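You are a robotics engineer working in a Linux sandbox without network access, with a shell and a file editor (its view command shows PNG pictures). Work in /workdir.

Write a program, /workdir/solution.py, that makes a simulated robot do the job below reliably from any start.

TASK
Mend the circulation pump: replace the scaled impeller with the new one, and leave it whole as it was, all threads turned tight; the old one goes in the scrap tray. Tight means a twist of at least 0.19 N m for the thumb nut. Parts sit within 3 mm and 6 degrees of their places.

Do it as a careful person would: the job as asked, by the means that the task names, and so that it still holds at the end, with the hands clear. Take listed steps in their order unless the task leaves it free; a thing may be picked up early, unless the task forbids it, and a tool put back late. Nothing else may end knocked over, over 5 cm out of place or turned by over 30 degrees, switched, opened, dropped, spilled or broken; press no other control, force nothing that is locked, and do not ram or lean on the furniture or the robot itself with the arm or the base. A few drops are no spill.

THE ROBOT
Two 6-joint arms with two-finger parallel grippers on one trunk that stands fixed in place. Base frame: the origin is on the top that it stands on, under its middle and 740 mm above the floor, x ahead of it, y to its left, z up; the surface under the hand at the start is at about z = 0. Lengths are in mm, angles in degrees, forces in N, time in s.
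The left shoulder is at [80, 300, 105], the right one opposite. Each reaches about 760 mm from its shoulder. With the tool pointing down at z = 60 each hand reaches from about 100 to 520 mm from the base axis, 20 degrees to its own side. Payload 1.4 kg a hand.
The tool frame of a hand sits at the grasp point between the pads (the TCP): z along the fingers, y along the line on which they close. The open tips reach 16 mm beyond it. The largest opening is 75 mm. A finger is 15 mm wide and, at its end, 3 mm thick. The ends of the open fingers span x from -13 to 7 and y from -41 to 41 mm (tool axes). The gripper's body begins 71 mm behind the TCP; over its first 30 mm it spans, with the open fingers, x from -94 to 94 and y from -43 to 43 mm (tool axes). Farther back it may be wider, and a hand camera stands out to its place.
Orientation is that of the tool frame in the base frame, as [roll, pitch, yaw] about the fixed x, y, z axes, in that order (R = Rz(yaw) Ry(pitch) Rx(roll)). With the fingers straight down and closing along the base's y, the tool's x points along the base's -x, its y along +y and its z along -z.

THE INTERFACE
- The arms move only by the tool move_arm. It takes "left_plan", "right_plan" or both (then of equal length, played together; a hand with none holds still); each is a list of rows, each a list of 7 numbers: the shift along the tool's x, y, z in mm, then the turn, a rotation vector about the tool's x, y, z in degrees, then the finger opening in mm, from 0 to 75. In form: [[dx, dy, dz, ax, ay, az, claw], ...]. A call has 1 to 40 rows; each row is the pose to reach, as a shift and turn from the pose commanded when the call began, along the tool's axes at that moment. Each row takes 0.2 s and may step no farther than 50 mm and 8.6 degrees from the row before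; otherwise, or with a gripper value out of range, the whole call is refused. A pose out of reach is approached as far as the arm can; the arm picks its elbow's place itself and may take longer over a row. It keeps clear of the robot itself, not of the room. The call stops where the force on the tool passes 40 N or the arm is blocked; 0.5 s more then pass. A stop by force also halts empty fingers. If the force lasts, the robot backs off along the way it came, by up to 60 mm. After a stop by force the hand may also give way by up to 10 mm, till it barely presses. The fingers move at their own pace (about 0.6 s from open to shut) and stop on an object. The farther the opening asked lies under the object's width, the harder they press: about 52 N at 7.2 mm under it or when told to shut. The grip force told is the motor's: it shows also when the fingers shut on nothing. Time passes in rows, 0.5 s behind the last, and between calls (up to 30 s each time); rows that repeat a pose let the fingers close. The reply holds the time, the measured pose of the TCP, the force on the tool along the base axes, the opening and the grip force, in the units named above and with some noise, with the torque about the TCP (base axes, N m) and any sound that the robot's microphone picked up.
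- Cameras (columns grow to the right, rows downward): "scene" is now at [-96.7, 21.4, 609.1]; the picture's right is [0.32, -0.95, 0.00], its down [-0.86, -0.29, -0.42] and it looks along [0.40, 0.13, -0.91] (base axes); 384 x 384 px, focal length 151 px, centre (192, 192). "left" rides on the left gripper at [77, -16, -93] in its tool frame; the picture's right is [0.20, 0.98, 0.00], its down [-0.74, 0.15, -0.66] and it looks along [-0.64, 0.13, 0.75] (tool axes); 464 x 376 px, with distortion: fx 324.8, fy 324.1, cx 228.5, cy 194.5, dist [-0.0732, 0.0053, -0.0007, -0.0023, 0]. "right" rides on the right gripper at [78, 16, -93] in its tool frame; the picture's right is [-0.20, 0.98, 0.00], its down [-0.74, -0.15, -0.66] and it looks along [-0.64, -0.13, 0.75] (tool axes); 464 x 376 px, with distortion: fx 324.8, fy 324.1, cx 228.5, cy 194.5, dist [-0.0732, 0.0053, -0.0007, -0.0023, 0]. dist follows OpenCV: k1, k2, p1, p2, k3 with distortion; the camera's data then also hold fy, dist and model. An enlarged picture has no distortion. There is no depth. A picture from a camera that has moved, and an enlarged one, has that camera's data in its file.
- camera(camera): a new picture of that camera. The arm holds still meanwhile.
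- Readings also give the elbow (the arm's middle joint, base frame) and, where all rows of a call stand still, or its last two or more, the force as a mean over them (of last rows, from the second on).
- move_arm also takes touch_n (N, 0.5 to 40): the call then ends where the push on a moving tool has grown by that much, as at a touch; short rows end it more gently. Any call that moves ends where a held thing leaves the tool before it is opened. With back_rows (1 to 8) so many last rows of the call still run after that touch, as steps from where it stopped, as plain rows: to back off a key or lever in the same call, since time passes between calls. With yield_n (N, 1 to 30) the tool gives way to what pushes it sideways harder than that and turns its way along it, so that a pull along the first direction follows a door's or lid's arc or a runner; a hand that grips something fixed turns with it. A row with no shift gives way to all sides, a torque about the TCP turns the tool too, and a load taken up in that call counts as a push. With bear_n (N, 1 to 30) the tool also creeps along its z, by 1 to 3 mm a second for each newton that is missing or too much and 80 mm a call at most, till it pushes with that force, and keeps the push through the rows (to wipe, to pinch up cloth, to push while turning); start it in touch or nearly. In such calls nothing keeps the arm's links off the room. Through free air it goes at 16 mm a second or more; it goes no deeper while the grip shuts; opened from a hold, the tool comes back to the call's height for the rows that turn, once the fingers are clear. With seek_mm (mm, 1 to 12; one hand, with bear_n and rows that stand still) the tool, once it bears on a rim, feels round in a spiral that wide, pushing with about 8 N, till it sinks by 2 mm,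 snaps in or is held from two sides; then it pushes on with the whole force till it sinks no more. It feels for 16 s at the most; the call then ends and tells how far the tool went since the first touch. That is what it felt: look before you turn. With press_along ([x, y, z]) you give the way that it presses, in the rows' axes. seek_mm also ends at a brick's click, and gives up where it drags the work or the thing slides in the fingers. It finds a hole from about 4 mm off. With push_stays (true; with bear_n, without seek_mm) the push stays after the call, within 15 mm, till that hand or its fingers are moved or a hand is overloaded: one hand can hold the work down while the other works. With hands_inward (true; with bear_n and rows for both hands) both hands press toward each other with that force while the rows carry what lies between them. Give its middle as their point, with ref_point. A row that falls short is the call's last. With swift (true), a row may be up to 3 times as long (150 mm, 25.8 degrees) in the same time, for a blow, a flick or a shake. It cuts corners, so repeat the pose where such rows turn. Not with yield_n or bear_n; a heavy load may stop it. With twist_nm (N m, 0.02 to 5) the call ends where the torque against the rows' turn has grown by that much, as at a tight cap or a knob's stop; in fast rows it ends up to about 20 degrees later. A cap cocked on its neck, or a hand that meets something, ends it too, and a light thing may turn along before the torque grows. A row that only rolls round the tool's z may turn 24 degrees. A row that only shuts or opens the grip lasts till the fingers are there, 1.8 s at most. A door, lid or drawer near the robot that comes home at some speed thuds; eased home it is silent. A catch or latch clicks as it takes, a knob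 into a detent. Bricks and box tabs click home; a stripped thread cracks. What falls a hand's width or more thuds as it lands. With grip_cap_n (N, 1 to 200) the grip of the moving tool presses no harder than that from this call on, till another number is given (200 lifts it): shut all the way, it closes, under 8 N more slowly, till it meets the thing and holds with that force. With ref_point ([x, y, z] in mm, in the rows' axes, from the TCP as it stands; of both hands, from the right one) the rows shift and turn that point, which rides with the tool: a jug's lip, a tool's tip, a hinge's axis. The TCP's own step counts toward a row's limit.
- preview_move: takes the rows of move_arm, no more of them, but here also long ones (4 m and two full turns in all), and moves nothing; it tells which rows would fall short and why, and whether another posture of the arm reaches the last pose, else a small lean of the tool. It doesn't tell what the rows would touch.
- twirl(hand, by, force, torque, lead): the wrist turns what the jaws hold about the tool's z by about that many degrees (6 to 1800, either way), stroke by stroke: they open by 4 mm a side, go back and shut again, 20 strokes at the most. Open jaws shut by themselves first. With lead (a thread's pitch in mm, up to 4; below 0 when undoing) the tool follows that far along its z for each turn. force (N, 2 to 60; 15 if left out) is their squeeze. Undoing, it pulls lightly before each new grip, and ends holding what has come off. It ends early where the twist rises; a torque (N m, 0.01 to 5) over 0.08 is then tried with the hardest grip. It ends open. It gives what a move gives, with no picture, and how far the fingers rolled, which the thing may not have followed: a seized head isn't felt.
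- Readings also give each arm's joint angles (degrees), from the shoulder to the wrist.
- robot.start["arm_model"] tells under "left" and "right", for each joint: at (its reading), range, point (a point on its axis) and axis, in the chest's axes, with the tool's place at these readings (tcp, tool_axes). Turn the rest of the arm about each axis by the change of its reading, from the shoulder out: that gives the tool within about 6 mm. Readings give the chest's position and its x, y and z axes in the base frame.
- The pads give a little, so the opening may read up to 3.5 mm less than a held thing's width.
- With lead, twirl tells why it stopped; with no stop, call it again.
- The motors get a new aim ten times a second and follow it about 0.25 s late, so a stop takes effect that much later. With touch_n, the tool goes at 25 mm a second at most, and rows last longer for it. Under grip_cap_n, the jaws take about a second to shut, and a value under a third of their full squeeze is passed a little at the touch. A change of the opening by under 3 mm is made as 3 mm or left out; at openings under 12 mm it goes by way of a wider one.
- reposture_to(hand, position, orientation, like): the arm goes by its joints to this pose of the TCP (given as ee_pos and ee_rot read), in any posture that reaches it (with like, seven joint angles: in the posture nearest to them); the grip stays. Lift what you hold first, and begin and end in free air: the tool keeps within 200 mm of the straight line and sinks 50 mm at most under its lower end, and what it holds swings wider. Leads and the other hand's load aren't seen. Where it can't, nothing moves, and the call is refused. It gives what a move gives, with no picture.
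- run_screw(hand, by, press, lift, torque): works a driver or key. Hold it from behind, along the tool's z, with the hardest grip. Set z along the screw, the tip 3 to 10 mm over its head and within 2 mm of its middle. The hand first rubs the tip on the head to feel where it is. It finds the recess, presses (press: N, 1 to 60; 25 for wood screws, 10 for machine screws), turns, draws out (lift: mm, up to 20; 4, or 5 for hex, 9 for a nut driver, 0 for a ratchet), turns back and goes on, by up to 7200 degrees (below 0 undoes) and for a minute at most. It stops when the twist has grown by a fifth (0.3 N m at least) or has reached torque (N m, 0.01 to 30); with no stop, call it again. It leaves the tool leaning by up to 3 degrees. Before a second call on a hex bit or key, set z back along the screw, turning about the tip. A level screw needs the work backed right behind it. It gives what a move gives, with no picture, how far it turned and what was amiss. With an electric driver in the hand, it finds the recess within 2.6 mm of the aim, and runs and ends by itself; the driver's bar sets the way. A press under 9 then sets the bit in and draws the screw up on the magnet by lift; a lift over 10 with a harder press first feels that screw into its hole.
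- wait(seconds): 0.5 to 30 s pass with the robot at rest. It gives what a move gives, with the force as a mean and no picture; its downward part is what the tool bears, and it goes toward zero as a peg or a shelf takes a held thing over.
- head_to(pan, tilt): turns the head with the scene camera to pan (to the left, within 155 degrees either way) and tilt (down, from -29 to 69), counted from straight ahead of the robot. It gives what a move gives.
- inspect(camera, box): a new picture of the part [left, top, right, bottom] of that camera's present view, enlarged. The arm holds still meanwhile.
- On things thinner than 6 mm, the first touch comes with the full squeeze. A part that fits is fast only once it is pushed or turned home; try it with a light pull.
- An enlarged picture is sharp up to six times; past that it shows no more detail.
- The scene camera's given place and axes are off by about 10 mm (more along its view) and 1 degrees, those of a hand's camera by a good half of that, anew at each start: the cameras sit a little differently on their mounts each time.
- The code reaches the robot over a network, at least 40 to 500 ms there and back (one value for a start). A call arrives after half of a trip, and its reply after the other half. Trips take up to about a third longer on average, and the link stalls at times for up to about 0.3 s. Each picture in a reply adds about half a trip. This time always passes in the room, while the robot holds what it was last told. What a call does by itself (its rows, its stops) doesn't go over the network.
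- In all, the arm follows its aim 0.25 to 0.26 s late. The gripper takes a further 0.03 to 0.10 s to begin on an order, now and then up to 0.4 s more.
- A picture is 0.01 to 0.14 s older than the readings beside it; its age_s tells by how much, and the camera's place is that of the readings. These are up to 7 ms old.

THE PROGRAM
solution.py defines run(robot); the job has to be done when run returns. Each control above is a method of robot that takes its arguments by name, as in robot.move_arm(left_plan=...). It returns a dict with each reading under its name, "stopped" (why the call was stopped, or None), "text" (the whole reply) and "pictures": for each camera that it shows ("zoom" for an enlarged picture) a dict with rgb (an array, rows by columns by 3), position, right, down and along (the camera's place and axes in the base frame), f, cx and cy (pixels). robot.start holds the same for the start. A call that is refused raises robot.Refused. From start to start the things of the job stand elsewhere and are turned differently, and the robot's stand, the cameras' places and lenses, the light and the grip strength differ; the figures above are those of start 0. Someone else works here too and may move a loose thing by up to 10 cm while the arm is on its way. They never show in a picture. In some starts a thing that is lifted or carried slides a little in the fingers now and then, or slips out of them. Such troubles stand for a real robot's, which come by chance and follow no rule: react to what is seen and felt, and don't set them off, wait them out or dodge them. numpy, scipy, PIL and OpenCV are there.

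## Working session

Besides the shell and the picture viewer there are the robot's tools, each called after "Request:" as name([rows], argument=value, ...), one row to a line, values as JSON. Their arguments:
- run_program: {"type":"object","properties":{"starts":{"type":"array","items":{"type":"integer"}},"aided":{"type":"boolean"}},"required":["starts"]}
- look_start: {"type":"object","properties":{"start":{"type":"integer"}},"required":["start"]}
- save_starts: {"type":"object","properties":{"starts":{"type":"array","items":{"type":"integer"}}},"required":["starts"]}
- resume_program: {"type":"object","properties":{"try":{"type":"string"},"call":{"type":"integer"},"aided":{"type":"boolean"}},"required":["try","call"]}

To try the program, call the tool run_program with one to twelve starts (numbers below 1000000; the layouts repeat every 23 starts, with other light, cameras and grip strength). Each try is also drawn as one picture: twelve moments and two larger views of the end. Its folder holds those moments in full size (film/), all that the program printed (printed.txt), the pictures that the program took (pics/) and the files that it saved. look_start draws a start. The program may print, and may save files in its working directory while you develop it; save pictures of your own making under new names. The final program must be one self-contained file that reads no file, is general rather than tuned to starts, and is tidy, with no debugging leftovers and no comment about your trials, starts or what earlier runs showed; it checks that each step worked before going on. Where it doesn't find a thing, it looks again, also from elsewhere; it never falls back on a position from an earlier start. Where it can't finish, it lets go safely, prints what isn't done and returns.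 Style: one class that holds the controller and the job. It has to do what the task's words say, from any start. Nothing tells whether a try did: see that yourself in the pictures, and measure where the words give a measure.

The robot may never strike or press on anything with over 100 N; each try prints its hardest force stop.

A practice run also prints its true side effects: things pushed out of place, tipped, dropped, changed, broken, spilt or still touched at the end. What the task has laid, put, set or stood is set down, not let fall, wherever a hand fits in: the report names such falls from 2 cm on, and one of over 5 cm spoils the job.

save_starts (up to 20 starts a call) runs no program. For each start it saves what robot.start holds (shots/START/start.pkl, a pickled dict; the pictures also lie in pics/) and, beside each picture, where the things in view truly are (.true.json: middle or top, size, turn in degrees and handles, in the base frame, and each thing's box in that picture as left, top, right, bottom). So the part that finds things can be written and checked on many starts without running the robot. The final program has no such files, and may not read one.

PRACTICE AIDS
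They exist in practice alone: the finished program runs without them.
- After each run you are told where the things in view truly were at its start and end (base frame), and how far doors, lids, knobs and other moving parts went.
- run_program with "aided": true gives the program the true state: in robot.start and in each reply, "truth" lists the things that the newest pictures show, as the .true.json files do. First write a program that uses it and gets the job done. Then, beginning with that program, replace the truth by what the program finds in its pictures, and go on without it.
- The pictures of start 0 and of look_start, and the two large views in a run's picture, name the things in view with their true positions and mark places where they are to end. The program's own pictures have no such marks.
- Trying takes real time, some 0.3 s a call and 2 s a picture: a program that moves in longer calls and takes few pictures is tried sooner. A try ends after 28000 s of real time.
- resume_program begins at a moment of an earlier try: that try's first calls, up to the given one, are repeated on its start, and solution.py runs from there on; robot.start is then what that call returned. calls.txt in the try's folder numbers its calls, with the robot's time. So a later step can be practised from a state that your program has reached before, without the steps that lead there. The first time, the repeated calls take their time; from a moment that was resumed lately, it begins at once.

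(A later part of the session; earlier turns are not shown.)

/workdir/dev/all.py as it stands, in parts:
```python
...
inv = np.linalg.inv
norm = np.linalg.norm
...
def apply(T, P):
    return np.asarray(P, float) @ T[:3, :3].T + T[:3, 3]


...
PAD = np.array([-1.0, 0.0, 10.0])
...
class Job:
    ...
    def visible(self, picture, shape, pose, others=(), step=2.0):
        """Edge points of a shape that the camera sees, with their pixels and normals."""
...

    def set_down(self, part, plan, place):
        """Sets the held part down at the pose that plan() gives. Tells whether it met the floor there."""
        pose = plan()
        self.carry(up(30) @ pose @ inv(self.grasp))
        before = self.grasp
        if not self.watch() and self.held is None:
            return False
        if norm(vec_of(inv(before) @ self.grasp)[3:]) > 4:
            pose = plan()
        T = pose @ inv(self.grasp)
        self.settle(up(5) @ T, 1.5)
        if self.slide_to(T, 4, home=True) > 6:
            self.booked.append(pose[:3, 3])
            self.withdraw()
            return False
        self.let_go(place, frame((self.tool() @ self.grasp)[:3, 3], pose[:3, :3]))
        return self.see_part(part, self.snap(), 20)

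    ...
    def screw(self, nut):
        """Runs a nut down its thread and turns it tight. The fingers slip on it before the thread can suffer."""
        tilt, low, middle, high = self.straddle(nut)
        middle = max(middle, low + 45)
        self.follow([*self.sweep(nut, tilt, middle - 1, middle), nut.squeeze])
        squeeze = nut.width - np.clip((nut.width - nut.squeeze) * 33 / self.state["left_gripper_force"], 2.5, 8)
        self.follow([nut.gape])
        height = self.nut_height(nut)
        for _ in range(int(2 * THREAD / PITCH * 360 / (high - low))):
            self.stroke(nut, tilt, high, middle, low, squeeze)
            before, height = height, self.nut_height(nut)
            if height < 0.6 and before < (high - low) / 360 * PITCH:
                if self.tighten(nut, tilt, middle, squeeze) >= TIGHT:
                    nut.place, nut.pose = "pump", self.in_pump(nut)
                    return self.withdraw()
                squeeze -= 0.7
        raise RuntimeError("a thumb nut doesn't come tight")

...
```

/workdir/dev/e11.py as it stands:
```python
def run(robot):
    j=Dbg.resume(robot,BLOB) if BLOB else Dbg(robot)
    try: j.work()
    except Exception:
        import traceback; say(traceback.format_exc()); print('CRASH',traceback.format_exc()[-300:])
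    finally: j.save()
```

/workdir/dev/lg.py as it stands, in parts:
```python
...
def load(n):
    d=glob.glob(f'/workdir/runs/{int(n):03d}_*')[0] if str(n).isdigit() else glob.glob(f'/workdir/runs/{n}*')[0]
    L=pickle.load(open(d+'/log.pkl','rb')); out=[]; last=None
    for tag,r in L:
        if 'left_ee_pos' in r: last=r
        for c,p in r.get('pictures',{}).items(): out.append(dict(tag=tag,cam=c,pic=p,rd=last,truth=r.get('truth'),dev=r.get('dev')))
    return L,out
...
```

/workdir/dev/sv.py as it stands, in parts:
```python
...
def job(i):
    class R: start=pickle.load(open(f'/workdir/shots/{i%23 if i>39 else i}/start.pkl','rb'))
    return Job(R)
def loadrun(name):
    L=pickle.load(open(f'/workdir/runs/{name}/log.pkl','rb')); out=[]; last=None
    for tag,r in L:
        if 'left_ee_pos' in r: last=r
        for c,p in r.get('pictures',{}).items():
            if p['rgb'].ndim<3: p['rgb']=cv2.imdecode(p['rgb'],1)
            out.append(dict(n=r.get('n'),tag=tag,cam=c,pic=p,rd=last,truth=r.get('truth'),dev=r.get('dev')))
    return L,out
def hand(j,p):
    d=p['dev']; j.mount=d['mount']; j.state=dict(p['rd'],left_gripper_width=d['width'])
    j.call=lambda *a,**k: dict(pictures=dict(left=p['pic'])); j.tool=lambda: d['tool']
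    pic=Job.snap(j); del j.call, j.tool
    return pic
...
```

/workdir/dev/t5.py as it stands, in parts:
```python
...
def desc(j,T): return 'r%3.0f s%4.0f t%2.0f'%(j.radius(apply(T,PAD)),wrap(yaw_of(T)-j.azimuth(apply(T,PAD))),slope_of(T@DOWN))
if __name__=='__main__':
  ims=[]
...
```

View /workdir/runs/017_start16/film.png

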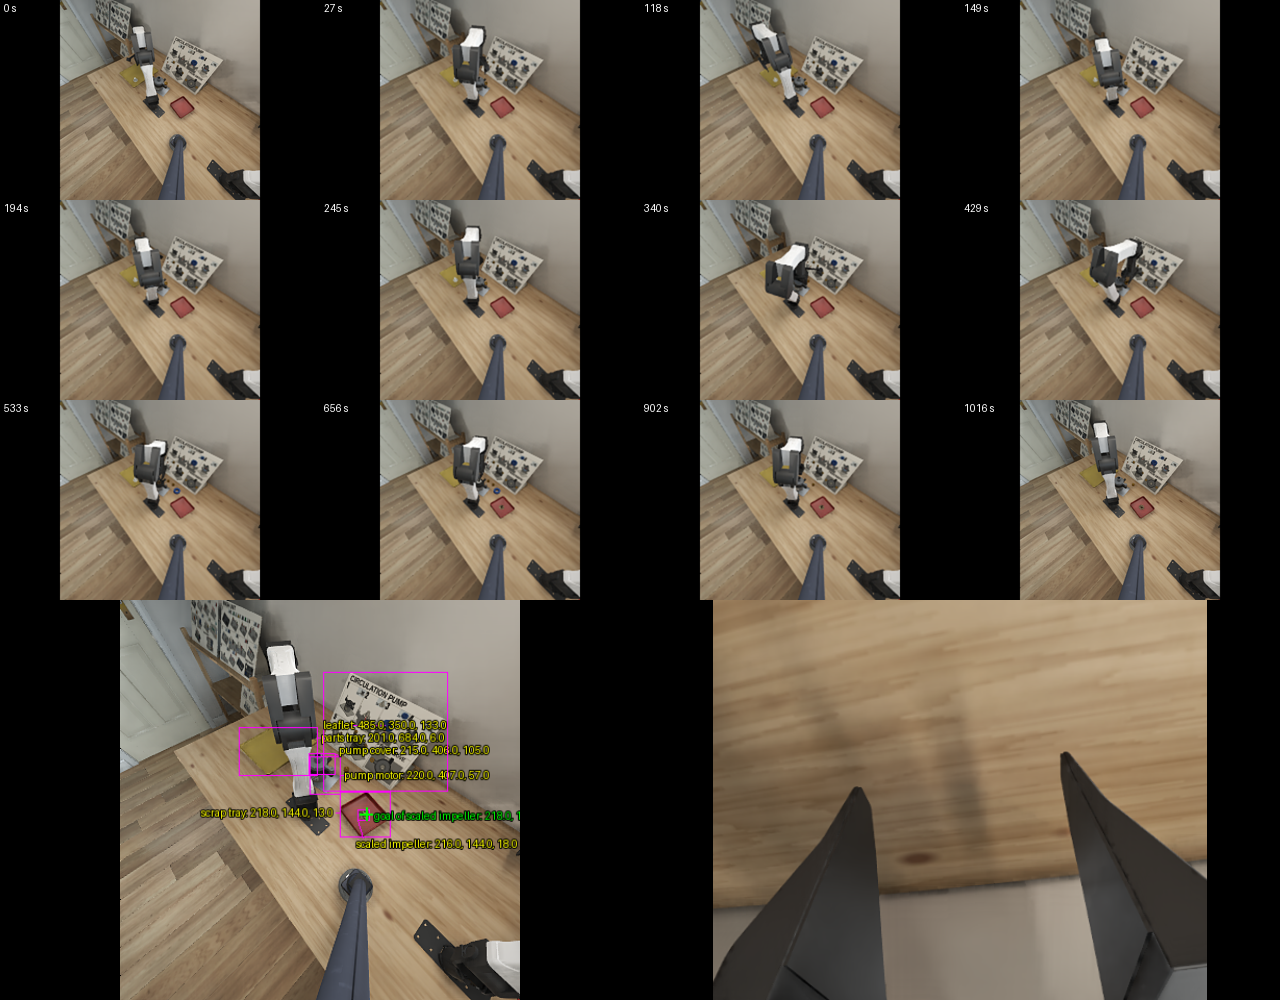

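```bash
cd /workdir; cat > dev/tr.sh <<'EOF'
#!/bin/bash
# tr.sh run from to : compact trace between checkpoints
awk -v a="checkpoint s$2 " -v b="checkpoint s$3 " 'index($0,a){p=1} index($0,b){p=0} p' /workdir/runs/$1/dbg.txt | sed -E 's/thumb nut/nut/; s/guide ring/ring/; s/ impeller//; s/([0-9]\.[0-9]{2})[0-9]+/\1/g; s/\.0([],  ])/\1/g; s/ +/ /g; s/\| true//; s/tilt /t/; s/yaw /y/; s/, /,/g'
EOF
chmod +x dev/tr.sh; dev/tr.sh 017_start16 9 99 | grep -v ' fit ' | grep -v '< stroke' | tail -42 | cut -c1-150; for s in 0 7 9 14 20; do echo $s; dev/tr.sh 017_start$s 9 99 | grep '< tighten'| cut -c1-100; done
```

```text
< take r286 az22 z39 s60 t1 w39.9 F[-0.5,-0.2,1.4]  [359,471,8] t0 y42 err [-4.4 1.5 1. ]
> take nut/bench pump call 506 t 802.3
 < sight nut/bench True r343 az30 z40.8 s60 t1 w39.9 F[0.9,0,0.6]  [359,471,8] t0 y42 err [-5.5 4.9 1. ]
 < sight nut/bench True r342 az31 z10.8 s59 t1 w39.9 F[0,0.5,1.1]  [359,471,8] t0 y42 err [-5.9 5.5 1.3]
 < watch True r340 az31 z36.1 s59 t1 w24.6 F[-0.8,-0.8,-1.1]  [358,470,33] t0 y42 err [-6.2 5.5 1.1]
< take r340 az31 z36.1 s59 t1 w24.6 F[-0.8,-0.8,-1.1]  [358,470,33] t0 y42 err [-6.2 5.5 1.1]
> insert nut/hand call 518 t 817.2
 < watch r225 az51 z147.7 s-44 t0 w24.6 F[1.2,0.5,1.4]  [207,472,143] t2 y-40 err [-5. 2.3 1.7]
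 < watch r223 az51 z134.1 s-45 t1 w24.6 F[0.1,0.6,0.2]  [203,472,130] t2 y-40 err [-3.6 1.8 1.1]
 < watch r223 az51 z128.9 s-45 t1 w24.6 F[-0.9,-0.6,-1.7]  [204,472,125] t2 y-41 err [-4. 1.8 1.1]
 < watch r224 az51 z129 s-45 t1 w24.6 F[-1.3,-1.3,-1.6]  [205,473,125] t1 y-41 err [-4.1 0.9 1.1]
 < watch r222 az51 z128.5 s-45 t0 w24.6 F[0.1,1.4,0.8]  [205,471,124] t1 y-41 err [-4.5 1.3 1.5]
 < watch r223 az51 z128.9 s-46 t1 w24.6 F[-0.7,1.1,-0.9]  [204,472,125] t1 y-41 err [-4.2 1.6 1. ]
 < slide_to 4 -0.89 r223 az51 z121.2 s-46 t1 w24.6 F[0.1,0.8,-0.1]  [204,472,117] t1 y-41 err [-5.2 2.4 1.3]
 < slide_to 8 -0.39 r223 az52 z119.1 s-46 t1 w24.6 F[1.6,0.1,1.5]  [203,472,115] t0 y-41 err [-4.6 2.9 1.2]
 < let_go stud r223 az51 z148.2 s-46 t1 w39.6 F[-0.8,-1.1,-1]  [203,472,115] t0 y-41 err [-3.1 1.8 1.2]
< insert r223 az51 z148.2 s-46 t1 w39.6 F[-0.8,-1.1,-1]  [203,472,115] t0 y-41 err [-4. 2.5 0.5]
> screw nut/stud call 553 t 857.9
 > straddle nut/stud call 553 t 857.9
 < plan_strokes nut/stud (0,-115,115) r223 az51 z148.2 s-46 t1 w39.6 F[-0.8,-1.1,-1]  [203,472,115] t0 y-41 err [-4. 2.5 0.5]
 < sight nut/stud r223 az52 z147.7 s-41 t1 w39.6 F[-0.4,-1,0]  [203,472,115] t0 y-41 err [-3.7 2.3 0.7]
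 < sight nut/stud r223 az51 z117.3 s-40 t0 w39.6 F[1,-0.3,0.1]  [203,472,115] t0 y-41 err [-4.3 2.6 0.5]
 < straddle (0,-115,-40,115) r223 az52 z116.8 s-40 t0 w39.6 F[-1.7,-0.7,-1.6]  [203,472,115] t0 y-41 err [-4.3 2.6 0.5]
 < nut_height nut/stud 5.98 r224 az51 z117.1 s-40 t0 w39.6 F[-0.3,-0.7,0]  [203,472,115] t0 y-41 err [-2.9 1.7 1.1]
 < nut_height nut/stud 4.71 r222 az51 z117.1 s-40 t0 w39.9 F[-0.6,-0.2,-0.7]  [203,472,114] t0 y97 err [-4. 2.4 0.7]
 < nut_height nut/stud 4.27 r223 az51 z116 s-40 t0 w40.2 F[-3.3,-2.5,-2.3]  [203,472,114] t0 y-123 err [-5.2 2.2 0.3]
 < nut_height nut/stud 5.74 r222 az52 z115.1 s-40 t0 w39.6 F[1.1,1.1,0.4]  [203,472,113] t0 y14 err [-5.5 2.1 2.8]
 < nut_height nut/stud 4.80 r220 az51 z116.5 s-40 t0 w39.9 F[-1,-1.6,-0.4]  [203,472,113] t0 y154 err [-5.1 2.4 1.8]
 < nut_height nut/stud 3.97 r222 az52 z115.8 s-40 t0 w39.9 F[-1.8,-0.6,-0.9]  [203,472,112] t0 y-68 err [-4.9 2.8 2. ]
 < nut_height nut/stud 2.71 r222 az51 z114.9 s-40 t0 w39.6 F[-1.9,-2.3,-2.1]  [203,472,111] t0 y71 err [-5.2 2.2 1.7]
 < nut_height nut/stud 1.95 r221 az52 z113.4 s-40 t0 w39.9 F[-0.2,-1.2,-1.4]  [203,472,111] t0 y-152 err [-5.3 2.6 0.8]
 < nut_height nut/stud 1.98 r222 az51 z113 s-40 t0 w39.6 F[-1.9,-3.4,-2.9]  [203,472,110] t0 y-14 err [-5.2 2.1 2.2]
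 < nut_height nut/stud 2.24 r222 az52 z113.6 s-41 t0 w39.6 F[-0.6,-0.4,0]  [203,472,109] t0 y129 err [-5.2 2.4 3.4]
 < nut_height nut/stud 1.48 r221 az51 z112.9 s-40 t0 w39.9 F[0.7,-1.1,-1.1]  [203,472,109] t0 y-61 err [-5.1 2.6 2.3]
 < nut_height nut/stud 0.68 r222 az52 z112.5 s-40 t0 w39.9 F[1.6,0.8,0.4]  [203,472,109] t0 y-61 err [-5. 2.4 1.6]
 < nut_height nut/stud 1.45 r222 az51 z110.9 s-40 t0 w39.9 F[-0.4,-0.8,0.2]  [203,472,109] t0 y-62 err [-5.4 2.5 2.3]
 < nut_height nut/stud 0.00 r221 az51 z111.9 s-40 t0 w39.9 F[-1,0.1,-1]  [203,472,109] t0 y-62 err [-5.1 2.6 0.9]
 < nut_height nut/stud 0.88 r221 az51 z110.3 s-40 t0 w39.9 F[-0.3,-0.2,-1.2]  [203,472,109] t0 y-62 err [-5.3 2.6 1.9]
 < nut_height nut/stud 0.87 r221 az51 z111.2 s-40 t0 w39.9 F[-1.5,-0.9,-0.6]  [203,473,109] t0 y-63 err [-5.3 1.7 1.7]
 < nut_height nut/stud 0.72 r221 az51 z111.4 s-40 t0 w39.9 F[-2.3,-3.4,-3.8]  [203,473,109] t0 y-63 err [-5.5 0.9 1.8]
 < nut_height nut/stud 1.42 r222 az51 z111.1 s-40 t0 w39.9 F[3.4,1.4,1.4]  [203,473,109] t0 y-63 err [-5.7 1.1 2.4]
 < nut_height nut/stud 1.04 r221 az52 z111.9 s-40 t0 w39.9 F[-1.4,-1.6,-0.8]  [203,473,109] t0 y-63 err [-5.7 1.4 1.9]
0
 < tighten 0.36 r270 az-9 z112.8 s-35 t1 w39.8 F[-1.8,0.8,-0.6]  [336,257,109] t0 y-31 err [-8.1 5. 
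 < tighten 0.33 r222 az-38 z110.4 s-0 t1 w39.5 F[-0.3,-0.8,1.8]  [241,159,109] t0 y-31 err [-5.5 4.7
7
 < tighten 0.40 r200 az10 z111.2 s-1 t0 w39.6 F[-1.9,-1.1,-1.3]  [260,329,109] t0 y-89 err [-1.2 6.4
 < tighten 0.32 r255 az-22 z111.6 s40 t1 w39.6 F[2.7,-0.8,0.3]  [301,199,109] t0 y-64 err [-0.2 7.1 
9
 < tighten 0.30 r247 az-28 z108.7 s-1 t0 w39.6 F[-0.1,0.1,-1.4]  [288,181,109] t0 y175 err [-9.1 2.2
 < tighten 0.38 r315 az-53 z110.8 s40 t0 w39.8 F[1.6,-1.4,1.1]  [261,48,109] t0 y-139 err [-9.1 1.7 
14
 < tighten 0.31 r386 az7 z111.2 s84 t6 w40.5 F[2.6,-0.4,0.1]  [438,339,109] t0 y117 err [2.2 6.9 1.1
 < tighten 0.29 r244 az9 z110.1 s0 t0 w40 F[-1.8,0.3,-1.5]  [302,333,109] t0 y-177 err [0.5 4.3 0.5]
 < tighten 0.36 r244 az9 z110.3 s-0 t1 w39.8 F[-1.6,-0.2,-0.9]  [302,333,109] t0 y176 err [0.1 4.9 0
20
 < tighten 0.31 r471 az-23 z107.2 s-15 t24 w39.8 F[-0.8,0.5,-1.5]  [479,120,109] t0 y124 err [13.9 -
 < tighten 0.10 r350 az-32 z113.8 s-0 t1 w39.8 F[4.1,-3.6,2.4]  [343,118,109] t0 y129 err [14.7 -0.8
 < tighten 0.42 r350 az-32 z111.6 s-0 t1 w39.8 F[2.9,-1,2.1]  [343,118,109] t0 y-11 err [14.5 -0.9 1
```

```bash
cd /workdir/dev; cat > an.py <<'EOF'
# an.py run : one line per start with the sequence of events
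import sys,glob,re
for d in sorted(glob.glob(f'/workdir/runs/{sys.argv[1]}_*'),key=lambda d:int(d.split('start')[1])):
    out=''; t0=0; ns=0; nw=0
    for l in open(d+'/dbg.txt'):
        s=l.strip(); w=s.split()
        if not w: continue
        if w[0]=='==': out+=' %s@%s'%(w[2],w[3])
        elif w[0]=='>' and w[1] in('take','insert','set_down','search','lose','straddle','rescue','right'): 
            out+=' '+dict(take='T',insert='I',set_down='D',search='SEARCH',lose='LOSE',straddle='',rescue='RESCUE',right='RIGHT')[w[1]]
        elif w[0]=='<' and w[1]=='stroke': ns+=1
        elif w[0]=='<' and w[1] in('unscrew','screw'): out+=' x%d'%ns; ns=0
        elif w[0]=='<' and w[1]=='tighten': out+=' (%s)'%w[2]
        elif w[0]=='<' and w[1]=='glance': out+='g'
        elif w[0]=='<' and w[1]=='watch' and w[2]=='False': out+=' w!'
        elif w[0]=='<' and w[1]=='sight' and 'False' in s: out+=' s!'
        elif w[0]=='!': out+=' !%s[%s]'%(w[1],' '.join(w[3:])[:40])
        elif 'Traceback' in s: out+=' CRASH'
    print(d.split('/')[-1],re.sub(' +',' ',out),open(d+'/printed.txt').read()[:200].strip())
EOF
python an.py 017
```

```text
017_start0  s0@0gg s1@27 x12 T D s2@102 x12 T D s3@176 T D s4@205 T D s5@228 T D s6@262 T I s7@318 T I s8@365 T I s9@421 T I (0.36) x10 s10@516 T I (0.33) x11 
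017_start7  s0@0gg SEARCHggg s1@36 x11 T D s2@109 x11 T D s3@183 T D s4@217 T D s5@244 T D s6@279 T I s7@323 T I s8@370 T I T I s9@472 T I (0.40) x15 s10@572 T I D T I !689[stopped in row 13 (left hand): the held ] !692[stopped in row 10 (left hand): the held ] (0.32) x17 
017_start9  s0@0gg s1@27 x11 T D s2@97 x11 T D s3@166 T D s4@198 T D s5@228 T D s6@258 T I s7@317 T I s8@356 T I s9@405 T I (0.30) x17 s10@514 T I (0.38) x10 
017_start14  s0@0gg s1@27 x11 T D s2@98 x18 T D s3@193 T D s4@222 T D s5@255 T D s6@290 T I D !306[None ["left hand out of reach, approache] !308[None ["left hand out of reach, approache] !309[None ["left hand out of reach, approache] !310[None ["left hand out of reach, approache] !311[None ["left hand out of reach, approache] I D !313[None ["left hand out of reach, approache] !315[None ["left hand out of reach, approache] !316[None ["left hand out of reach, approache] !317[None ["left hand out of reach, approache] I D T I T I s7@448 T I s8@486 T I s9@533 T I (0.31) x10 s10@625 T I (0.29) (0.36) x11 
017_start16  s0@0gg s1@52 x15 T D s2@133 x17 T D s3@220 T D s4@251 T D s5@279 T D s6@316 T I T I s7@432 T I s8@464 T I s9@504 T T I  Stopped: a thumb nut doesn't come tight. Not done: tightening a thumb nut, tightening a thumb nut.
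017_start20  s0@0gg s1@27 x21 T D s2@131 x11 T D s3@204 T D s4@233 T D s5@260 T D s6@298 T I s7@353 T I s8@398 T I s9@461 T I (0.31) x19 s10@589 T I I I I I (0.10) (0.42) x10 
```

```bash
cd /workdir; dev/tr.sh 017_start7 8 9 | grep -v ' fit ' | cut -c1-140 | sed -n '6,40p'; echo; dev/tr.sh 017_start7 10 99 | cut -c1-140 | sed -n '10,75p' | grep -v 'fit.*pump'
```

```text
< take r300 az54 z68.7 s30 t7 w31 F[-0.5,-1.3,-2.8]  [240,536,56] t1 y-12 err [-4. 7.1 3.4]
> insert cover/hand call 385 t 611.2
 < watch r225 az-7 z155.7 s29 t5 w31 F[3.1,0.2,0.5]  [283,267,146] t1 y-74 err [-0.1 5. 0.6]
 < watch r225 az-8 z154.6 s30 t6 w31 F[-0.4,0.8,-2.4]  [282,263,145] t0 y-74 err [0.4 5.4 0.4]
 < watch r225 az-8 z149.1 s30 t6 w31 F[0.8,-0.5,-0.5]  [283,263,140] t0 y-74 err [ 0.1 5.7 -0.1]
 < watch r224 az-8 z148.5 s30 t6 w31 F[-0.8,0.4,-0.6]  [282,264,139] t0 y-74 err [0.2 5.4 0.3]
 < watch r226 az-8 z149.5 s30 t6 w31 F[1,0.9,-0.1]  [283,263,140] t0 y-74 err [0.7 5.8 0.3]
 < slide_to 4 0.34 r225 az-8 z142.4 s30 t6 w31 F[1.2,0.2,0.1]  [283,264,133] t0 y-74 err [0.4 5.1 0.2]
 < slide_to 8 0.52 r225 az-8 z115 s30 t6 w31 F[-2.6,0.3,-1.7]  [283,264,106] t0 y-74 err [-0.2 5.1 -0.1]
 < let_go stud r227 az-8 z151.2 s30 t7 w55.8 F[-1.6,-0.2,-0.5]  [283,264,105] t0 y-74 err [0.2 5. 0.9]
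< insert r227 az-8 z151.2 s30 t7 w55.8 F[-1.6,-0.2,-0.5]  [283,264,105] t0 y-74 err [0. 4.7 0.7]
> take cover/stud pump call 422 t 656.8
 < sight cover/stud r226 az-8 z152 s30 t6 w55.8 F[-0.6,-0.2,-0.4]  [283,264,105] t0 y-74 err [-0.1 4.5 1.3]
 < sight cover/stud r225 az-8 z116.7 s30 t6 w55.8 F[1.3,-0.9,0.4]  [283,264,105] t0 y-74 err [0.2 5.5 0.9]
 < slide_to 8 0.89 r226 az-8 z150.1 s30 t6 w31 F[-1.7,0.2,-2.7]  [283,264,139] t0 y-74 err [0.8 5.3 0.8]
 < watch True r226 az-8 z155.1 s30 t6 w31 F[-1.5,0.1,-1.2]  [283,264,144] t0 y-74 err [0.6 5.9 0.6]
< take r226 az-8 z155.1 s30 t6 w31 F[-1.5,0.1,-1.2]  [283,264,144] t0 y-74 err [0.6 5.9 0.6]
> insert cover/hand call 441 t 679.3
 < watch r226 az-7 z155.4 s30 t6 w31 F[-0.8,-0.9,-1]  [284,265,145] t0 y-74 err [ 0.1 5.6 -0.1]
 < watch r225 az-8 z156.2 s30 t6 w31 F[0.4,0.5,-0.6]  [283,264,145] t0 y-73 err [0.2 5.1 0.6]
 < watch r225 az-8 z150.7 s30 t6 w31 F[1.6,0.3,0.3]  [283,264,140] t0 y-74 err [-0.4 5.1 0.1]
 < watch r225 az-8 z150.6 s30 t6 w31 F[-0.5,-0.2,-0.9]  [283,264,140] t0 y-74 err [-0.3 4.9 0. ]
 < slide_to 4 0.03 r226 az-8 z143.8 s30 t6 w31 F[-0.6,0.4,0.8]  [283,263,133] t0 y-74 err [0.3 5.7 0.2]
 < slide_to 8 0.20 r225 az-8 z116.2 s30 t6 w31 F[-1.1,0.4,-0.9]  [283,263,106] t0 y-74 err [-0.1 5.6 -0.4]
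 < let_go stud r226 az-8 z151.2 s30 t6 w55.8 F[-2.2,-0.5,-0.1]  [283,263,105] t0 y-74 err [0. 5.7 0.6]
< insert r226 az-8 z151.2 s30 t6 w55.8 F[-2.2,-0.5,-0.1]  [283,263,105] t0 y-74 err [ 0. 6.3 -0.3]

> insert nut/hand call 587 t 915.6
 > set_down nut/hand bench call 587 t 915.6
 fit 589 nut 0.72 [-0.5 -0.3 -0.7 -0. 0.1 0. ]
 fit 589 nut 0.83 [-0.2 -0.2 -0.1 -0.5 -2.2 0. ]
 fit 589 nut 0.79 [-1.3 -1.5 -5.2 3.7 2.9 0.9]
 fit 589 nut 0.81 [ 0.2 0.6 0.6 -8.1 7.4 0. ]
 fit 589 nut 0.75 [ -0.2 -0.5 -3.8 15.2 -10.7 -0. ]
 fit 589 nut 0.52 [ 4.4 7.5 5.5 -1.6 1.9 0. ]
 < watch True r302 az22 z40.7 s60 t16 w24.8 F[-0.5,1,0.5]  [343,408,37] t1 y-75 err [-3. 5.5 2.7]
 < slide_to 4 1.66 r299 az22 z11.7 s60 t16 w24.8 F[0,-0.3,0.5]  [341,406,9] t2 y-74 err [-3.2 5.5 1.6]
 < let_go bench r297 az22 z37.9 s61 t16 w39.9 F[0.6,-0.8,0]  [341,406,8] t0 y-74 err [-3.2 5.5 2.6]
 fit 599 nut 0.79 [-0.6 -1. -0.7 -0.4 0. 0. ]
 < set_down True r297 az22 z37.9 s61 t16 w39.9 F[0.6,-0.8,0]  [341,406,8] t0 y-74 err [-3.2 6.7 2. ]
< insert r297 az22 z37.9 s61 t16 w39.9 F[0.6,-0.8,0]  [341,406,8] t0 y-74 err [-3.2 6.7 2. ]
> take nut/bench pump call 599 t 932.4
 fit 601 nut 0.87 [-1.4 1.5 -0.8 0. 0.1 0. ]
 < sight nut/bench True r298 az22 z41.8 s-30 t13 w39.9 F[0.3,0.1,0.7]  [341,406,8] t0 y-74 err [-1.2 6.1 1.2]
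 fit 607 nut 0.75 [-0. 0.1 0. -0. 0.2 -0. ]
 < sight nut/bench True r301 az22 z10.3 s-30 t12 w39.9 F[-1.2,-0.5,-0.4]  [341,406,8] t0 y-74 err [-1.1 6. 1.2]
 fit 611 nut 0.74 [-0.1 0.1 -0. -0.2 0.1 -0. ]
 fit 611 nut 0.74 [ 0.1 -0.1 0.2 -0.7 0.1 -0. ]
 fit 611 nut 0.75 [-0.5 0.2 -0.6 -6.6 -8.4 0. ]
 fit 611 nut 0.74 [ 0.8 -0.5 0.5 6.6 9.1 -0. ]
 fit 611 nut 0.35 [-5.3 4.7 -8.4 4.8 -3.4 1.5]
 fit 611 nut 0.45 [ 4.1 7.8 5.5 -0.3 -4.2 0. ]
 < watch True r301 az22 z35.7 s-30 t11 w24.8 F[0.3,0.1,-1.4]  [340,405,33] t1 y-75 err [-0.8 7.2 1.4]
< take r301 az22 z35.7 s-30 t11 w24.8 F[0.3,0.1,-1.4]  [340,405,33] t1 y-75 err [-0.8 7.2 1.4]
> insert nut/hand call 611 t 949.6
 fit 613 nut 0.93 [-0.2 0.1 -0.2 -0.1 0. -0. ]
 < watch r260 az-21 z144.7 s45 t12 w24.8 F[2.1,0.6,0.1]  [301,200,143] t1 y-43 err [1.7 6.1 0.2]
 fit 618 nut 0.95 [-0.1 0.1 -0.1 -0.2 0. -0. ]
 < watch r259 az-21 z131.9 s45 t12 w24.8 F[0.4,0.4,0.2]  [301,200,130] t1 y-43 err [1.1 6.2 0.5]
 fit 623 nut 0.95 [-0. 0.1 -0.1 -0.1 0. 0. ]
 < watch r260 az-21 z125.9 s45 t12 w24.8 F[0.8,0.2,-0.2]  [301,200,124] t0 y-43 err [1.8 6.2 0.6]
 < slide_to 4 -0.53 r260 az-21 z119.7 s45 t12 w24.8 F[1,0.2,0.8]  [301,200,118] t0 y-43 err [1.6 6.7 0.4]
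 < slide_to 8 -1.06 r260 az-21 z116.5 s44 t12 w24.8 F[-0.3,-1.1,-1.6]  [301,200,115] t0 y-44 err [2. 6.5 0.2]
 < let_go stud r260 az-21 z144.1 s45 t13 w39.9 F[-0.2,0.6,-1.6]  [301,200,115] t0 y-44 err [1.7 6.4 0.2]
 fit 632 nut 0.85 [-0.5 -0.2 -0.7 -0.4 0.1 0. ]
 fit 632 nut 0.45 [-0.5 -0.4 -3.7 -0.1 0.2 -0. ]
 fit 632 nut 0.27 [-0.5 -0.4 -0.8 -0.1 0.3 0. ]
< insert r260 az-21 z144.1 s45 t13 w39.9 F[-0.2,0.6,-1.6]  [301,200,115] t0 y-44 err [2. 5.7 0.3]
> screw nut/stud call 632 t 975.3
 > straddle nut/stud call 632 t 975.3
 < plan_strokes nut/stud (0,-115,115) r260 az-21 z144.1 s45 t13 w39.9 F[-0.2,0.6,-1.6]  [301,200,115] t0 y-44 err [2. 5.7 0.3]
 < sight nut/stud r260 az-21 z146.2 s40 t2 w39.9 F[-0.9,0.5,-1.2]  [301,200,115] t0 y-44 err [0.7 5.6 0. ]
 < sight nut/stud r259 az-21 z116.3 s40 t1 w39.9 F[-1.7,0.4,-1.4]  [301,200,115] t0 y-44 err [1. 5.4 0.2]
 < straddle (0,-115,40,115) r260 az-21 z116.5 s40 t1 w39.9 F[-0.8,0,-1.2]  [301,200,115] t0 y-44 err [1. 5.4 0.2]
 fit 643 nut 0.24 [-0.2 -0. 0.2 -0.2 -0.3 -0. ]
 fit 643 nut 0.39 [-0.1 -0.4 0.5 0. -0.2 0. ]
 fit 643 nut 0.73 [-0.4 -1. 1.1 0.3 -0.2 -0. ]
 fit 643 nut 0.76 [-0.4 -0.8 -0.7 0.3 -0.2 -0. ]
 < nut_height nut/stud 5.27 r259 az-21 z116.2 s40 t1 w39.9 F[0.1,0.8,0.2]  [301,200,115] t0 y-44 err [0.1 5.7 0.1]
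 < stroke nut/stud 0 115 40 -115 19.63 r260 az-21 z114.7 s40 t1 w39.6 F[1.4,-2.1,-0.2]  [301,200,114] t0 y90 err [0.1 5.7 1.1]
 fit 646 nut 0.29 [ 0.1 -0.3 0.2 0.1 -0.1 0. ]
 fit 646 nut 0.69 [-0.5 0.4 3.1 -0.3 -0.4 0. ]
 fit 646 nut 0.77 [-0.4 -0.6 0.3 0.3 0.2 0. ]
 fit 646 nut 0.75 [-0.4 -0.5 -1.5 0.4 0.2 0. ]
 < nut_height nut/stud 4.34 r260 az-21 z114.7 s40 t1 w39.6 F[1.4,-2.1,-0.2]  [301,200,114] t0 y90 err [0.7 6.6 0.5]
```

```bash
cd /workdir; dev/tr.sh 017_start14 6 7 | grep -v ' fit ' | cut -c1-200 
```

```text
== checkpoint s6 290 534.6
> take new/bench pump call 290 t 534.6
 < sight new/bench True r575 az17 z56.6 s0 t31 w35.9 F[0.3,0.4,0.8]  [607,455,18] t0 y-144 err [4.3 7.5 1.8]
 < sight new/bench True r572 az16 z27 s0 t30 w35.9 F[-1.3,0.8,0.5]  [608,454,18] t0 y-144 err [4. 7.4 2.7]
 < watch True r575 az16 z56.8 s0 t30 w14.6 F[-2.1,-0.7,-1.9]  [606,454,45] t1 y-145 err [2.7 6.1 2.5]
< take r575 az16 z56.8 s0 t30 w14.6 F[-2.1,-0.7,-1.9]  [606,454,45] t1 y-145 err [2.7 6.1 2.5]
> insert new/hand call 305 t 557.0
 > set_down new/hand bench call 305 t 557.0
 ! 306 562.2 None ["left hand out of reach,approached as far as the arm can row 19 (row 19: the arm would meet the robot's body; short by 32 mm and 0 degrees)"]
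 < watch True r199 az31 z85.6 s-1 t30 w14.6 F[2.3,0.5,5.4]  [227,395,76] t1 y-131 err [ 5.7 8.2 -1.6]
 ! 308 563.7 None ["left hand out of reach,approached as far as the arm can row 1 (row 1: the arm would meet the robot's body; short by 9 mm and 0 degrees)"]
 ! 309 564.7 None ["left hand out of reach,approached as far as the arm can row 1 (row 1: the arm would meet the robot's body; short by 9 mm and 1 degrees)"]
 ! 310 565.8 None ["left hand out of reach,approached as far as the arm can row 1 (row 1: the arm would meet the robot's body; short by 21 mm and 3 degrees)"]
 ! 311 566.8 None ["left hand out of reach,approached as far as the arm can row 1 (row 1: the arm would meet the robot's body; short by 6 mm and 1 degrees)"]
 < slide_to 4 60.45 r199 az31 z85.6 s-1 t30 w14.6 F[1.1,0.5,1.4]  [227,395,76] t1 y-131 err [ 5.9 8.1 -1.6]
 < set_down False r199 az31 z113.8 s-1 t30 w14.6 F[-0.6,-1.4,-0.9]  [227,395,104] t1 y-131 err [ 6.3 8.1 -1.4]
< insert r199 az31 z113.8 s-1 t30 w14.6 F[-0.6,-1.4,-0.9]  [227,395,104] t1 y-131 err [ 6.3 8.1 -1.4]
> insert new/hand call 312 t 568.4
 > set_down new/hand bench call 312 t 568.4
 ! 313 572 None ["left hand out of reach,approached as far as the arm can row 13 (row 13: the arm would meet the robot's body; short by 32 mm and 0 degrees)"]
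 < watch True r194 az-31 z89.3 s1 t31 w14.6 F[1,0.2,2.6]  [221,200,80] t2 y168 err [ 7.8 -0.4 -1.7]
 ! 315 573.6 None ["left hand out of reach,approached as far as the arm can row 1 (row 1: the arm would meet the robot's body; short by 10 mm and 0 degrees)"]
 ! 316 574.6 None ["left hand out of reach,approached as far as the arm can row 1 (row 1: the arm would meet the robot's body; short by 5 mm and 0 degrees)"]
 ! 317 575.7 None ["left hand out of reach,approached as far as the arm can row 1 (row 1: the arm would meet the robot's body; short by 17 mm and 3 degrees)"]
 < slide_to 4 64.20 r194 az-31 z89.1 s1 t30 w14.6 F[0.4,-0.6,0.8]  [221,200,80] t1 y168 err [ 7.6 -0.2 -1.9]
 < set_down False r195 az-31 z115.7 s1 t31 w14.6 F[-1.5,0.9,-1.3]  [220,198,106] t2 y168 err [ 8.3 0.1 -1.3]
< insert r195 az-31 z115.7 s1 t31 w14.6 F[-1.5,0.9,-1.3]  [220,198,106] t2 y168 err [ 8.3 0.1 -1.3]
> insert new/hand call 319 t 578.5
 > set_down new/hand bench call 319 t 578.5
 < watch True r435 az-11 z54.5 s61 t30 w14.6 F[1.8,-0.9,1]  [482,209,44] t1 y-112 err [4. 7.7 0.9]
 < slide_to 4 0.74 r435 az-10 z26.1 s60 t31 w14.6 F[-2.2,0.4,-0.2]  [483,217,16] t1 y-112 err [4.3 7. 0.4]
 < let_go bench r436 az-10 z48.4 s60 t30 w35.7 F[-0.2,1.2,-3]  [483,217,14] t0 y-112 err [4.3 7.1 2.4]
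 < set_down True r436 az-10 z48.4 s60 t30 w35.7 F[-0.2,1.2,-3]  [483,217,14] t0 y-112 err [5. 5.9 0.3]
< insert r436 az-10 z48.4 s60 t30 w35.7 F[-0.2,1.2,-3]  [483,217,14] t0 y-112 err [5. 5.9 0.3]
> take new/bench pump call 330 t 593.9
 < sight new/bench True r433 az-10 z51.8 s-0 t1 w35.7 F[0.1,-0.2,-0.3]  [483,217,14] t0 y-112 err [3. 5.1 1. ]
 < sight new/bench True r433 az-10 z22.8 s0 t1 w35.7 F[-1.7,0,-0.8]  [483,217,14] t0 y-112 err [2.9 3.7 0.4]
 < watch True r433 az-11 z52.4 s0 t0 w14.6 F[-2.7,1.3,-0.9]  [485,216,46] t1 y-112 err [1.9 4. 0.5]
< take r433 az-11 z52.4 s0 t0 w14.6 F[-2.7,1.3,-0.9]  [485,216,46] t1 y-112 err [1.9 4. 0.5]
> insert new/hand call 344 t 612.5
 < watch r311 az7 z141.7 s-15 t1 w14.6 F[-1.4,-0.5,-1.7]  [368,332,136] t0 y-110 err [ 2.6 4.8 -3. ]
 < watch r310 az8 z120.1 s-15 t5 w14.6 F[-0.6,-0.3,-0.5]  [367,336,115] t6 y-110 err [ 3.1 5. -3.3]
 < watch r311 az7 z114.6 s-15 t5 w14.6 F[-0.2,0.6,0.3]  [368,336,110] t6 y-109 err [ 3.2 4. -4. ]
 < watch r311 az7 z114.6 s-15 t5 w14.6 F[3.6,0.8,1.1]  [369,335,109] t6 y-110 err [ 3.3 3.2 -2.9]
 < watch r310 az7 z114.7 s-15 t5 w14.6 F[-1.5,0.1,-1.5]  [367,335,110] t6 y-110 err [ 3.8 4.2 -3.7]
 < watch r311 az7 z115.4 s-15 t5 w14.6 F[1.3,-0.2,1]  [368,335,110] t6 y-110 err [ 4. 4.3 -3.1]
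 < slide_to 4 -0.26 r311 az7 z107.7 s-15 t5 w14.6 F[1.1,0.6,0.8]  [368,335,103] t6 y-110 err [ 3.1 4.3 -3.8]
 < slide_to 32 1.63 r312 az7 z97.7 s-15 t7 w14.6 F[0.6,0,4.2]  [369,336,93] t6 y-111 err [ 4.1 3.4 -3.7]
 < let_go stud r310 az7 z123.3 s-15 t6 w35.7 F[-1.5,-0.7,-1.7]  [369,336,93] t6 y-111 err [ 2.5 3.6 -3.7]
< insert r310 az7 z123.3 s-15 t6 w35.7 F[-1.5,-0.7,-1.7]  [369,336,93] t6 y-111 err [ 2.6 3.7 -2.4]
> take new/stud pump call 392 t 670.0
 < sight new/stud r312 az7 z129.5 s-0 t1 w35.7 F[-0.6,0.2,-0.6]  [369,336,93] t6 y-111 err [ 1.8 4.9 -1.9]
 < sight new/stud r313 az8 z99.5 s-0 t1 w35.7 F[-2.2,0,-0.8]  [369,336,93] t6 y-111 err [ 2. 4.6 -1.6]
 < slide_to 32 -21.09 r314 az7 z136.3 s1 t1 w15 F[-0.7,0.5,-0.2]  [370,335,130] t6 y-111 err [ 1.8 4.1 -1.6]
 < watch True r314 az7 z142.6 s0 t1 w15 F[-2.3,-0.1,-1.4]  [371,335,136] t5 y-111 err [ 1.8 4.9 -2.8]
< take r314 az7 z142.6 s0 t1 w15 F[-2.3,-0.1,-1.4]  [371,335,136] t5 y-111 err [ 1.8 4.9 -2.8]
> insert new/hand call 414 t 696.6
 < watch r314 az7 z143.1 s-59 t1 w15 F[-0.8,0.7,-1.5]  [371,336,137] t4 y-171 err [ 1.9 2.5 -3.6]
 < watch r312 az7 z120.9 s-60 t0 w15 F[1.2,0.9,-0.1]  [369,335,114] t5 y-172 err [ 1.5 3.4 -2.8]
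 < watch r312 az8 z116 s-61 t0 w15 F[0.8,0,0.9]  [368,337,109] t5 y-172 err [ 2.4 3.8 -2.6]
 < slide_to 4 0.07 r313 az8 z110 s-61 t0 w15 F[0.4,-0.6,0.9]  [369,337,104] t5 y-172 err [ 2.3 3.8 -3.6]
 < slide_to 32 -6.79 r314 az7 z87.3 s-61 t0 w15 F[3.4,-0.2,1.7]  [370,336,82] t0 y-171 err [ 2.4 3.7 -4.3]
 < let_go stud r312 az8 z111.8 s-61 t1 w35.9 F[-4.1,0.4,-2.3]  [370,336,82] t0 y-171 err [ 0.7 4.9 -4.3]
< insert r312 az8 z111.8 s-61 t1 w35.9 F[-4.1,0.4,-2.3]  [370,336,82] t0 y-171 err [ 0.6 4.7 -0.6]
```

```bash
cd /workdir/dev; export OMP_NUM_THREADS=1; cat lg.py | head -30; ../dev/tr.sh 017_start14 6 7 | grep -E 'fit 3(4[4-9]|5[0-9]|6[0-2]) imp' ; cat > ov.py <<'EOF'
# ov.py run n1 n2 ... : overlays of the best fits on the pictures of those calls (crop around fits)
from sv import *
def overlay(run,ns,zoom=3,crop=None,which=None,raw=False):
    L,o=loadrun(run); F=pickle.load(open(f'/workdir/runs/{run}/fits.pkl','rb')); j=job(int(run.split('start')[1])%23); ims=[]
    for n in ns:
        p=next(p for p in o if p['n']>=n and p['cam']=='left' and p['dev']); pic=hand(j,p)
        im=cv2.resize(pic['rgb'],None,fx=zoom,fy=zoom,interpolation=cv2.INTER_CUBIC); best={}; uvs=[]
        for m,shape,T,share in F:
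            if m==p['n'] and share>=best.get(len(shape),(0,))[0]: best[len(shape)]=(share,shape,T)
        for share,shape,T in best.values():
            uv=j.visible(pic,shape,T,[(s,t) for _,s,t in best.values() if s is not shape])[1]
            if len(shape)<8: uvs.append(uv)
            if not raw:
              for u,v in uv: cv2.circle(im,(int((u+.5)*zoom),int((v+.5)*zoom)),1,(255,0,0) if len(shape)<8 else (0,255,0),-1)
        if crop:
            c=(np.vstack(uvs).mean(0) if uvs else np.array([232,220])); c=np.clip(c,crop,[464-crop,376-crop]).astype(int)*zoom; im=im[c[1]-crop*zoom:c[1]+crop*zoom,c[0]-crop*zoom:c[0]+crop*zoom].copy()
        cv2.putText(im,'%s %d %s'%(run[-7:],p['n'],[round(float(b[0]),2) for b in best.values()]),(4,16),0,.5,(255,255,0),1); ims.append(im)
    return ims
def grid(ims,cols,name='m.png'):
    while len(ims)%cols: ims.append(0*ims[0])
    cv2.imwrite(name,np.vstack([np.hstack(ims[i:i+cols]) for i in range(0,len(ims),cols)])[...,::-1])
if __name__=='__main__':
    grid(overlay(sys.argv[1],list(map(int,sys.argv[3:])),1,None),int(sys.argv[2]))
EOF
python - <<'EOF'
from ov import *
a=overlay('017_start14',[344,346,353],3,70); b=overlay('017_start14',[344,346,353],3,70,raw=True)
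grid(a+b,3)
EOF
```

```text
import pickle,glob,cv2,numpy as np,sys
def load(n):
    d=glob.glob(f'/workdir/runs/{int(n):03d}_*')[0] if str(n).isdigit() else glob.glob(f'/workdir/runs/{n}*')[0]
    L=pickle.load(open(d+'/log.pkl','rb')); out=[]; last=None
    for tag,r in L:
        if 'left_ee_pos' in r: last=r
        for c,p in r.get('pictures',{}).items(): out.append(dict(tag=tag,cam=c,pic=p,rd=last,truth=r.get('truth'),dev=r.get('dev')))
    return L,out
def mont(ims,cols=4,f='/workdir/dev/m.png',scale=1,labels=None):
    ims=[np.ascontiguousarray(cv2.resize(i,None,fx=scale,fy=scale,interpolation=cv2.INTER_AREA if scale<1 else cv2.INTER_CUBIC)) for i in ims]
    h=max(i.shape[0] for i in ims);w=max(i.shape[1] for i in ims)
    M=np.zeros((h*((len(ims)+cols-1)//cols),w*cols,3),np.uint8)
    for k,i in enumerate(ims):
        if labels: cv2.putText(i,str(labels[k]),(3,14),0,.45,(0,255,0),1)
        M[k//cols*h:k//cols*h+i.shape[0],k%cols*w:k%cols*w+i.shape[1]]=i
    cv2.imwrite(f,M[:,:,::-1])
 fit 344 imp 0.79 [0. 0.1 0.3 0.4 0. 0. ]
 fit 346 imp 0.69 [0.1 0.5 0.6 0.3 0.2 0. ]
 fit 346 imp 0.84 [ 0.7 -1.8 -2.6 4.9 1.3 -0.1]
 fit 346 imp 0.82 [-0.1 0.4 -0.1 11.2 1.7 -0.1]
 fit 346 imp 0.75 [ 2.2 -7.6 -6.3 -2.7 0.8 -0.1]
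 fit 346 imp 0.47 [-3.5 8.9 6.4 -4. -5.3 -0. ]
 fit 346 imp 0.65 [ 1.8 -6.2 0.1 -8.2 1.6 -0.1]
 fit 351 imp 0.81 [ 0.1 0.1 0.1 0.1 0. -0. ]
 fit 356 imp 0.76 [ 0.1 -0. -0. 0. 0.1 -0. ]
 fit 361 imp 0.76 [-0. -0. 0. 0. 0.2 -0. ]
```

View /workdir/dev/m.png

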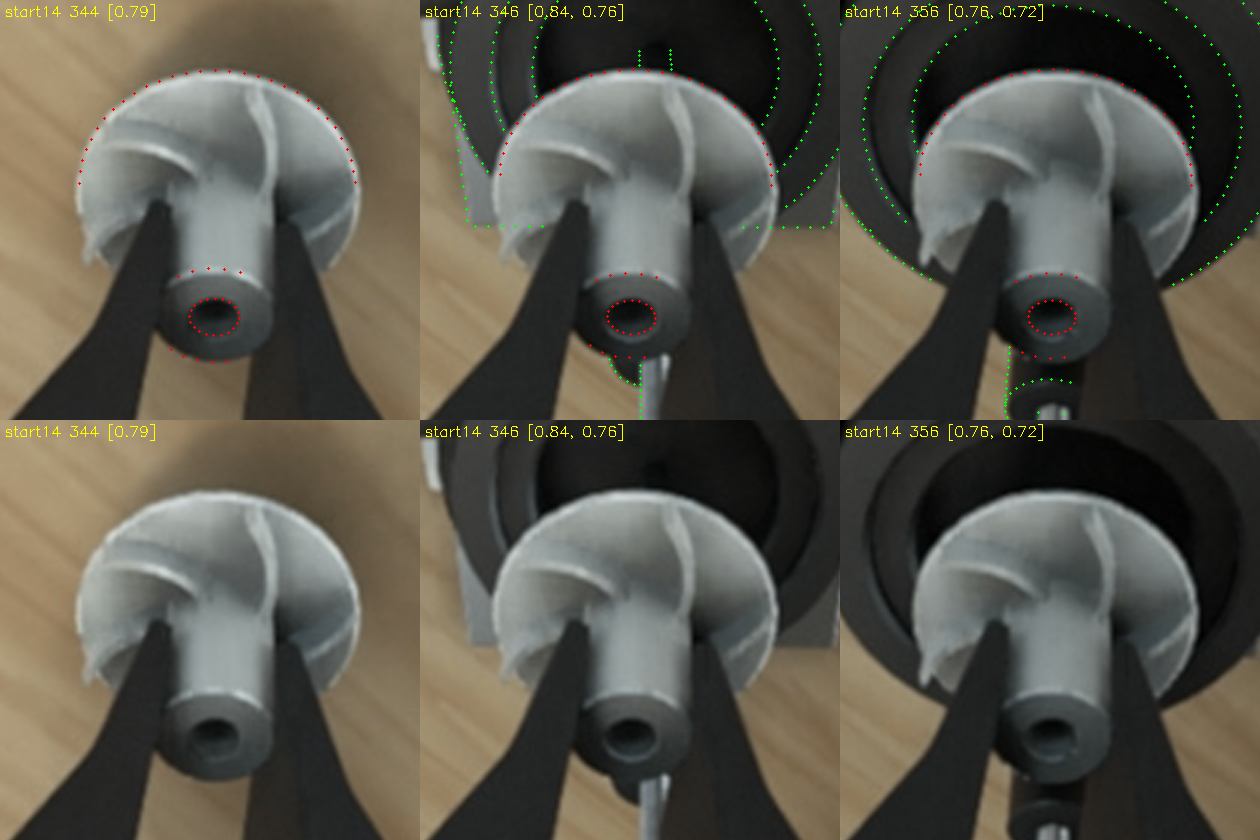

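```bash
cd /workdir/dev; export OMP_NUM_THREADS=1; stat -c '%y %n' ../runs/017_*/dbg.txt | cut -c12-19,36-; cat > ev.py <<'EOF'
# ev.py run : true events - loose things that moved while not held, and slides in the fingers
from sv import *
for d in sorted(glob.glob(f'/workdir/runs/{sys.argv[1]}_*'),key=lambda d:int(d.split('start')[1])):
    L=pickle.load(open(d+'/log.pkl','rb')); last=None; prev={}; out=[]; grip=0
    for tag,r in L:
        if 'left_ee_pos' in r:
            if last is not None and (r['left_gripper_force']>3)!=(last['left_gripper_force']>3): grip+=1
            last=r
        if tag!='start' and 'truth' in r and r.get('dev'):
            tool=r['dev']['tool']; th=[t for t in r['truth']]
            for t in th:
                n=t['name']; c=np.array(t['centre']); rel=apply(inv(tool),c); inh=last['left_gripper_force']>3 and norm(rel-PAD)<30
                if n=='thumb nut':
                    c_=[k for k in prev if k.startswith('nut')]
                    others=[x for x in th if x['name']==n]
                    n='nut%d'%others.index(t) if len(others)==2 else (min(c_,key=lambda k:norm(prev[k][0]-c) if not (inh and prev[k][2]) else 0) if c_ else 'nut0')
                if n in prev:
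                    c0,rel0,inh0,g0,t0,n0=prev[n]
                    if inh and inh0 and g0==grip and norm(rel-rel0)>3.0: out.append('%d-%d SLIDE %s %s tilt %s>%s'%(n0,r['n'],n,(rel-rel0).round(1),t0,t['tilt']))
                    elif inh0 and not inh and g0==grip: out.append('%d-%d DROP %s at %s tilt %s'%(n0,r['n'],n,c,t['tilt']))
                    elif not inh and not inh0 and norm(c-c0)>6 and not n.startswith('nut') : out.append('%d-%d moved %s %s>%s'%(n0,r['n'],n,c0,c))
                    elif not inh and not inh0 and norm(c-c0)>6 and c[2]<20 and c0[2]<20 and norm(c-c0)<110 and g0==grip: out.append('%d-%d moved? %s %s>%s'%(n0,r['n'],n,c0,c))
                prev[n]=(c,rel,inh,grip,t['tilt'],r['n'])
    print(d.split('/')[-1],*out,sep='\n   ')
EOF
python ev.py 017;  python - <<'EOF'
from ov import *
a=overlay('017_start16',[574,577,595,601],3,52); b=overlay('017_start16',[574,577,595,601],3,52,raw=True)
c=overlay('017_start20',[45,60,520,560],3,52)
grid(a+b+c,4)
EOF
```

```text
01:50:55 ../runs/017_start0/dbg.txt
02:00:11 ../runs/017_start14/dbg.txt
01:55:16 ../runs/017_start16/dbg.txt
01:57:35 ../runs/017_start20/dbg.txt
01:56:01 ../runs/017_start7/dbg.txt
01:55:13 ../runs/017_start9/dbg.txtTraceback (most recent call last):
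  File "/workdir/dev/ev.py", line 12, in <module>
    n=t['name']; c=np.array(t['centre']); rel=apply(inv(tool),c); inh=last['left_gripper_force']>3 and norm(rel-PAD)<30
                            ~^^^^^^^^^^
KeyError: 'centre'
```

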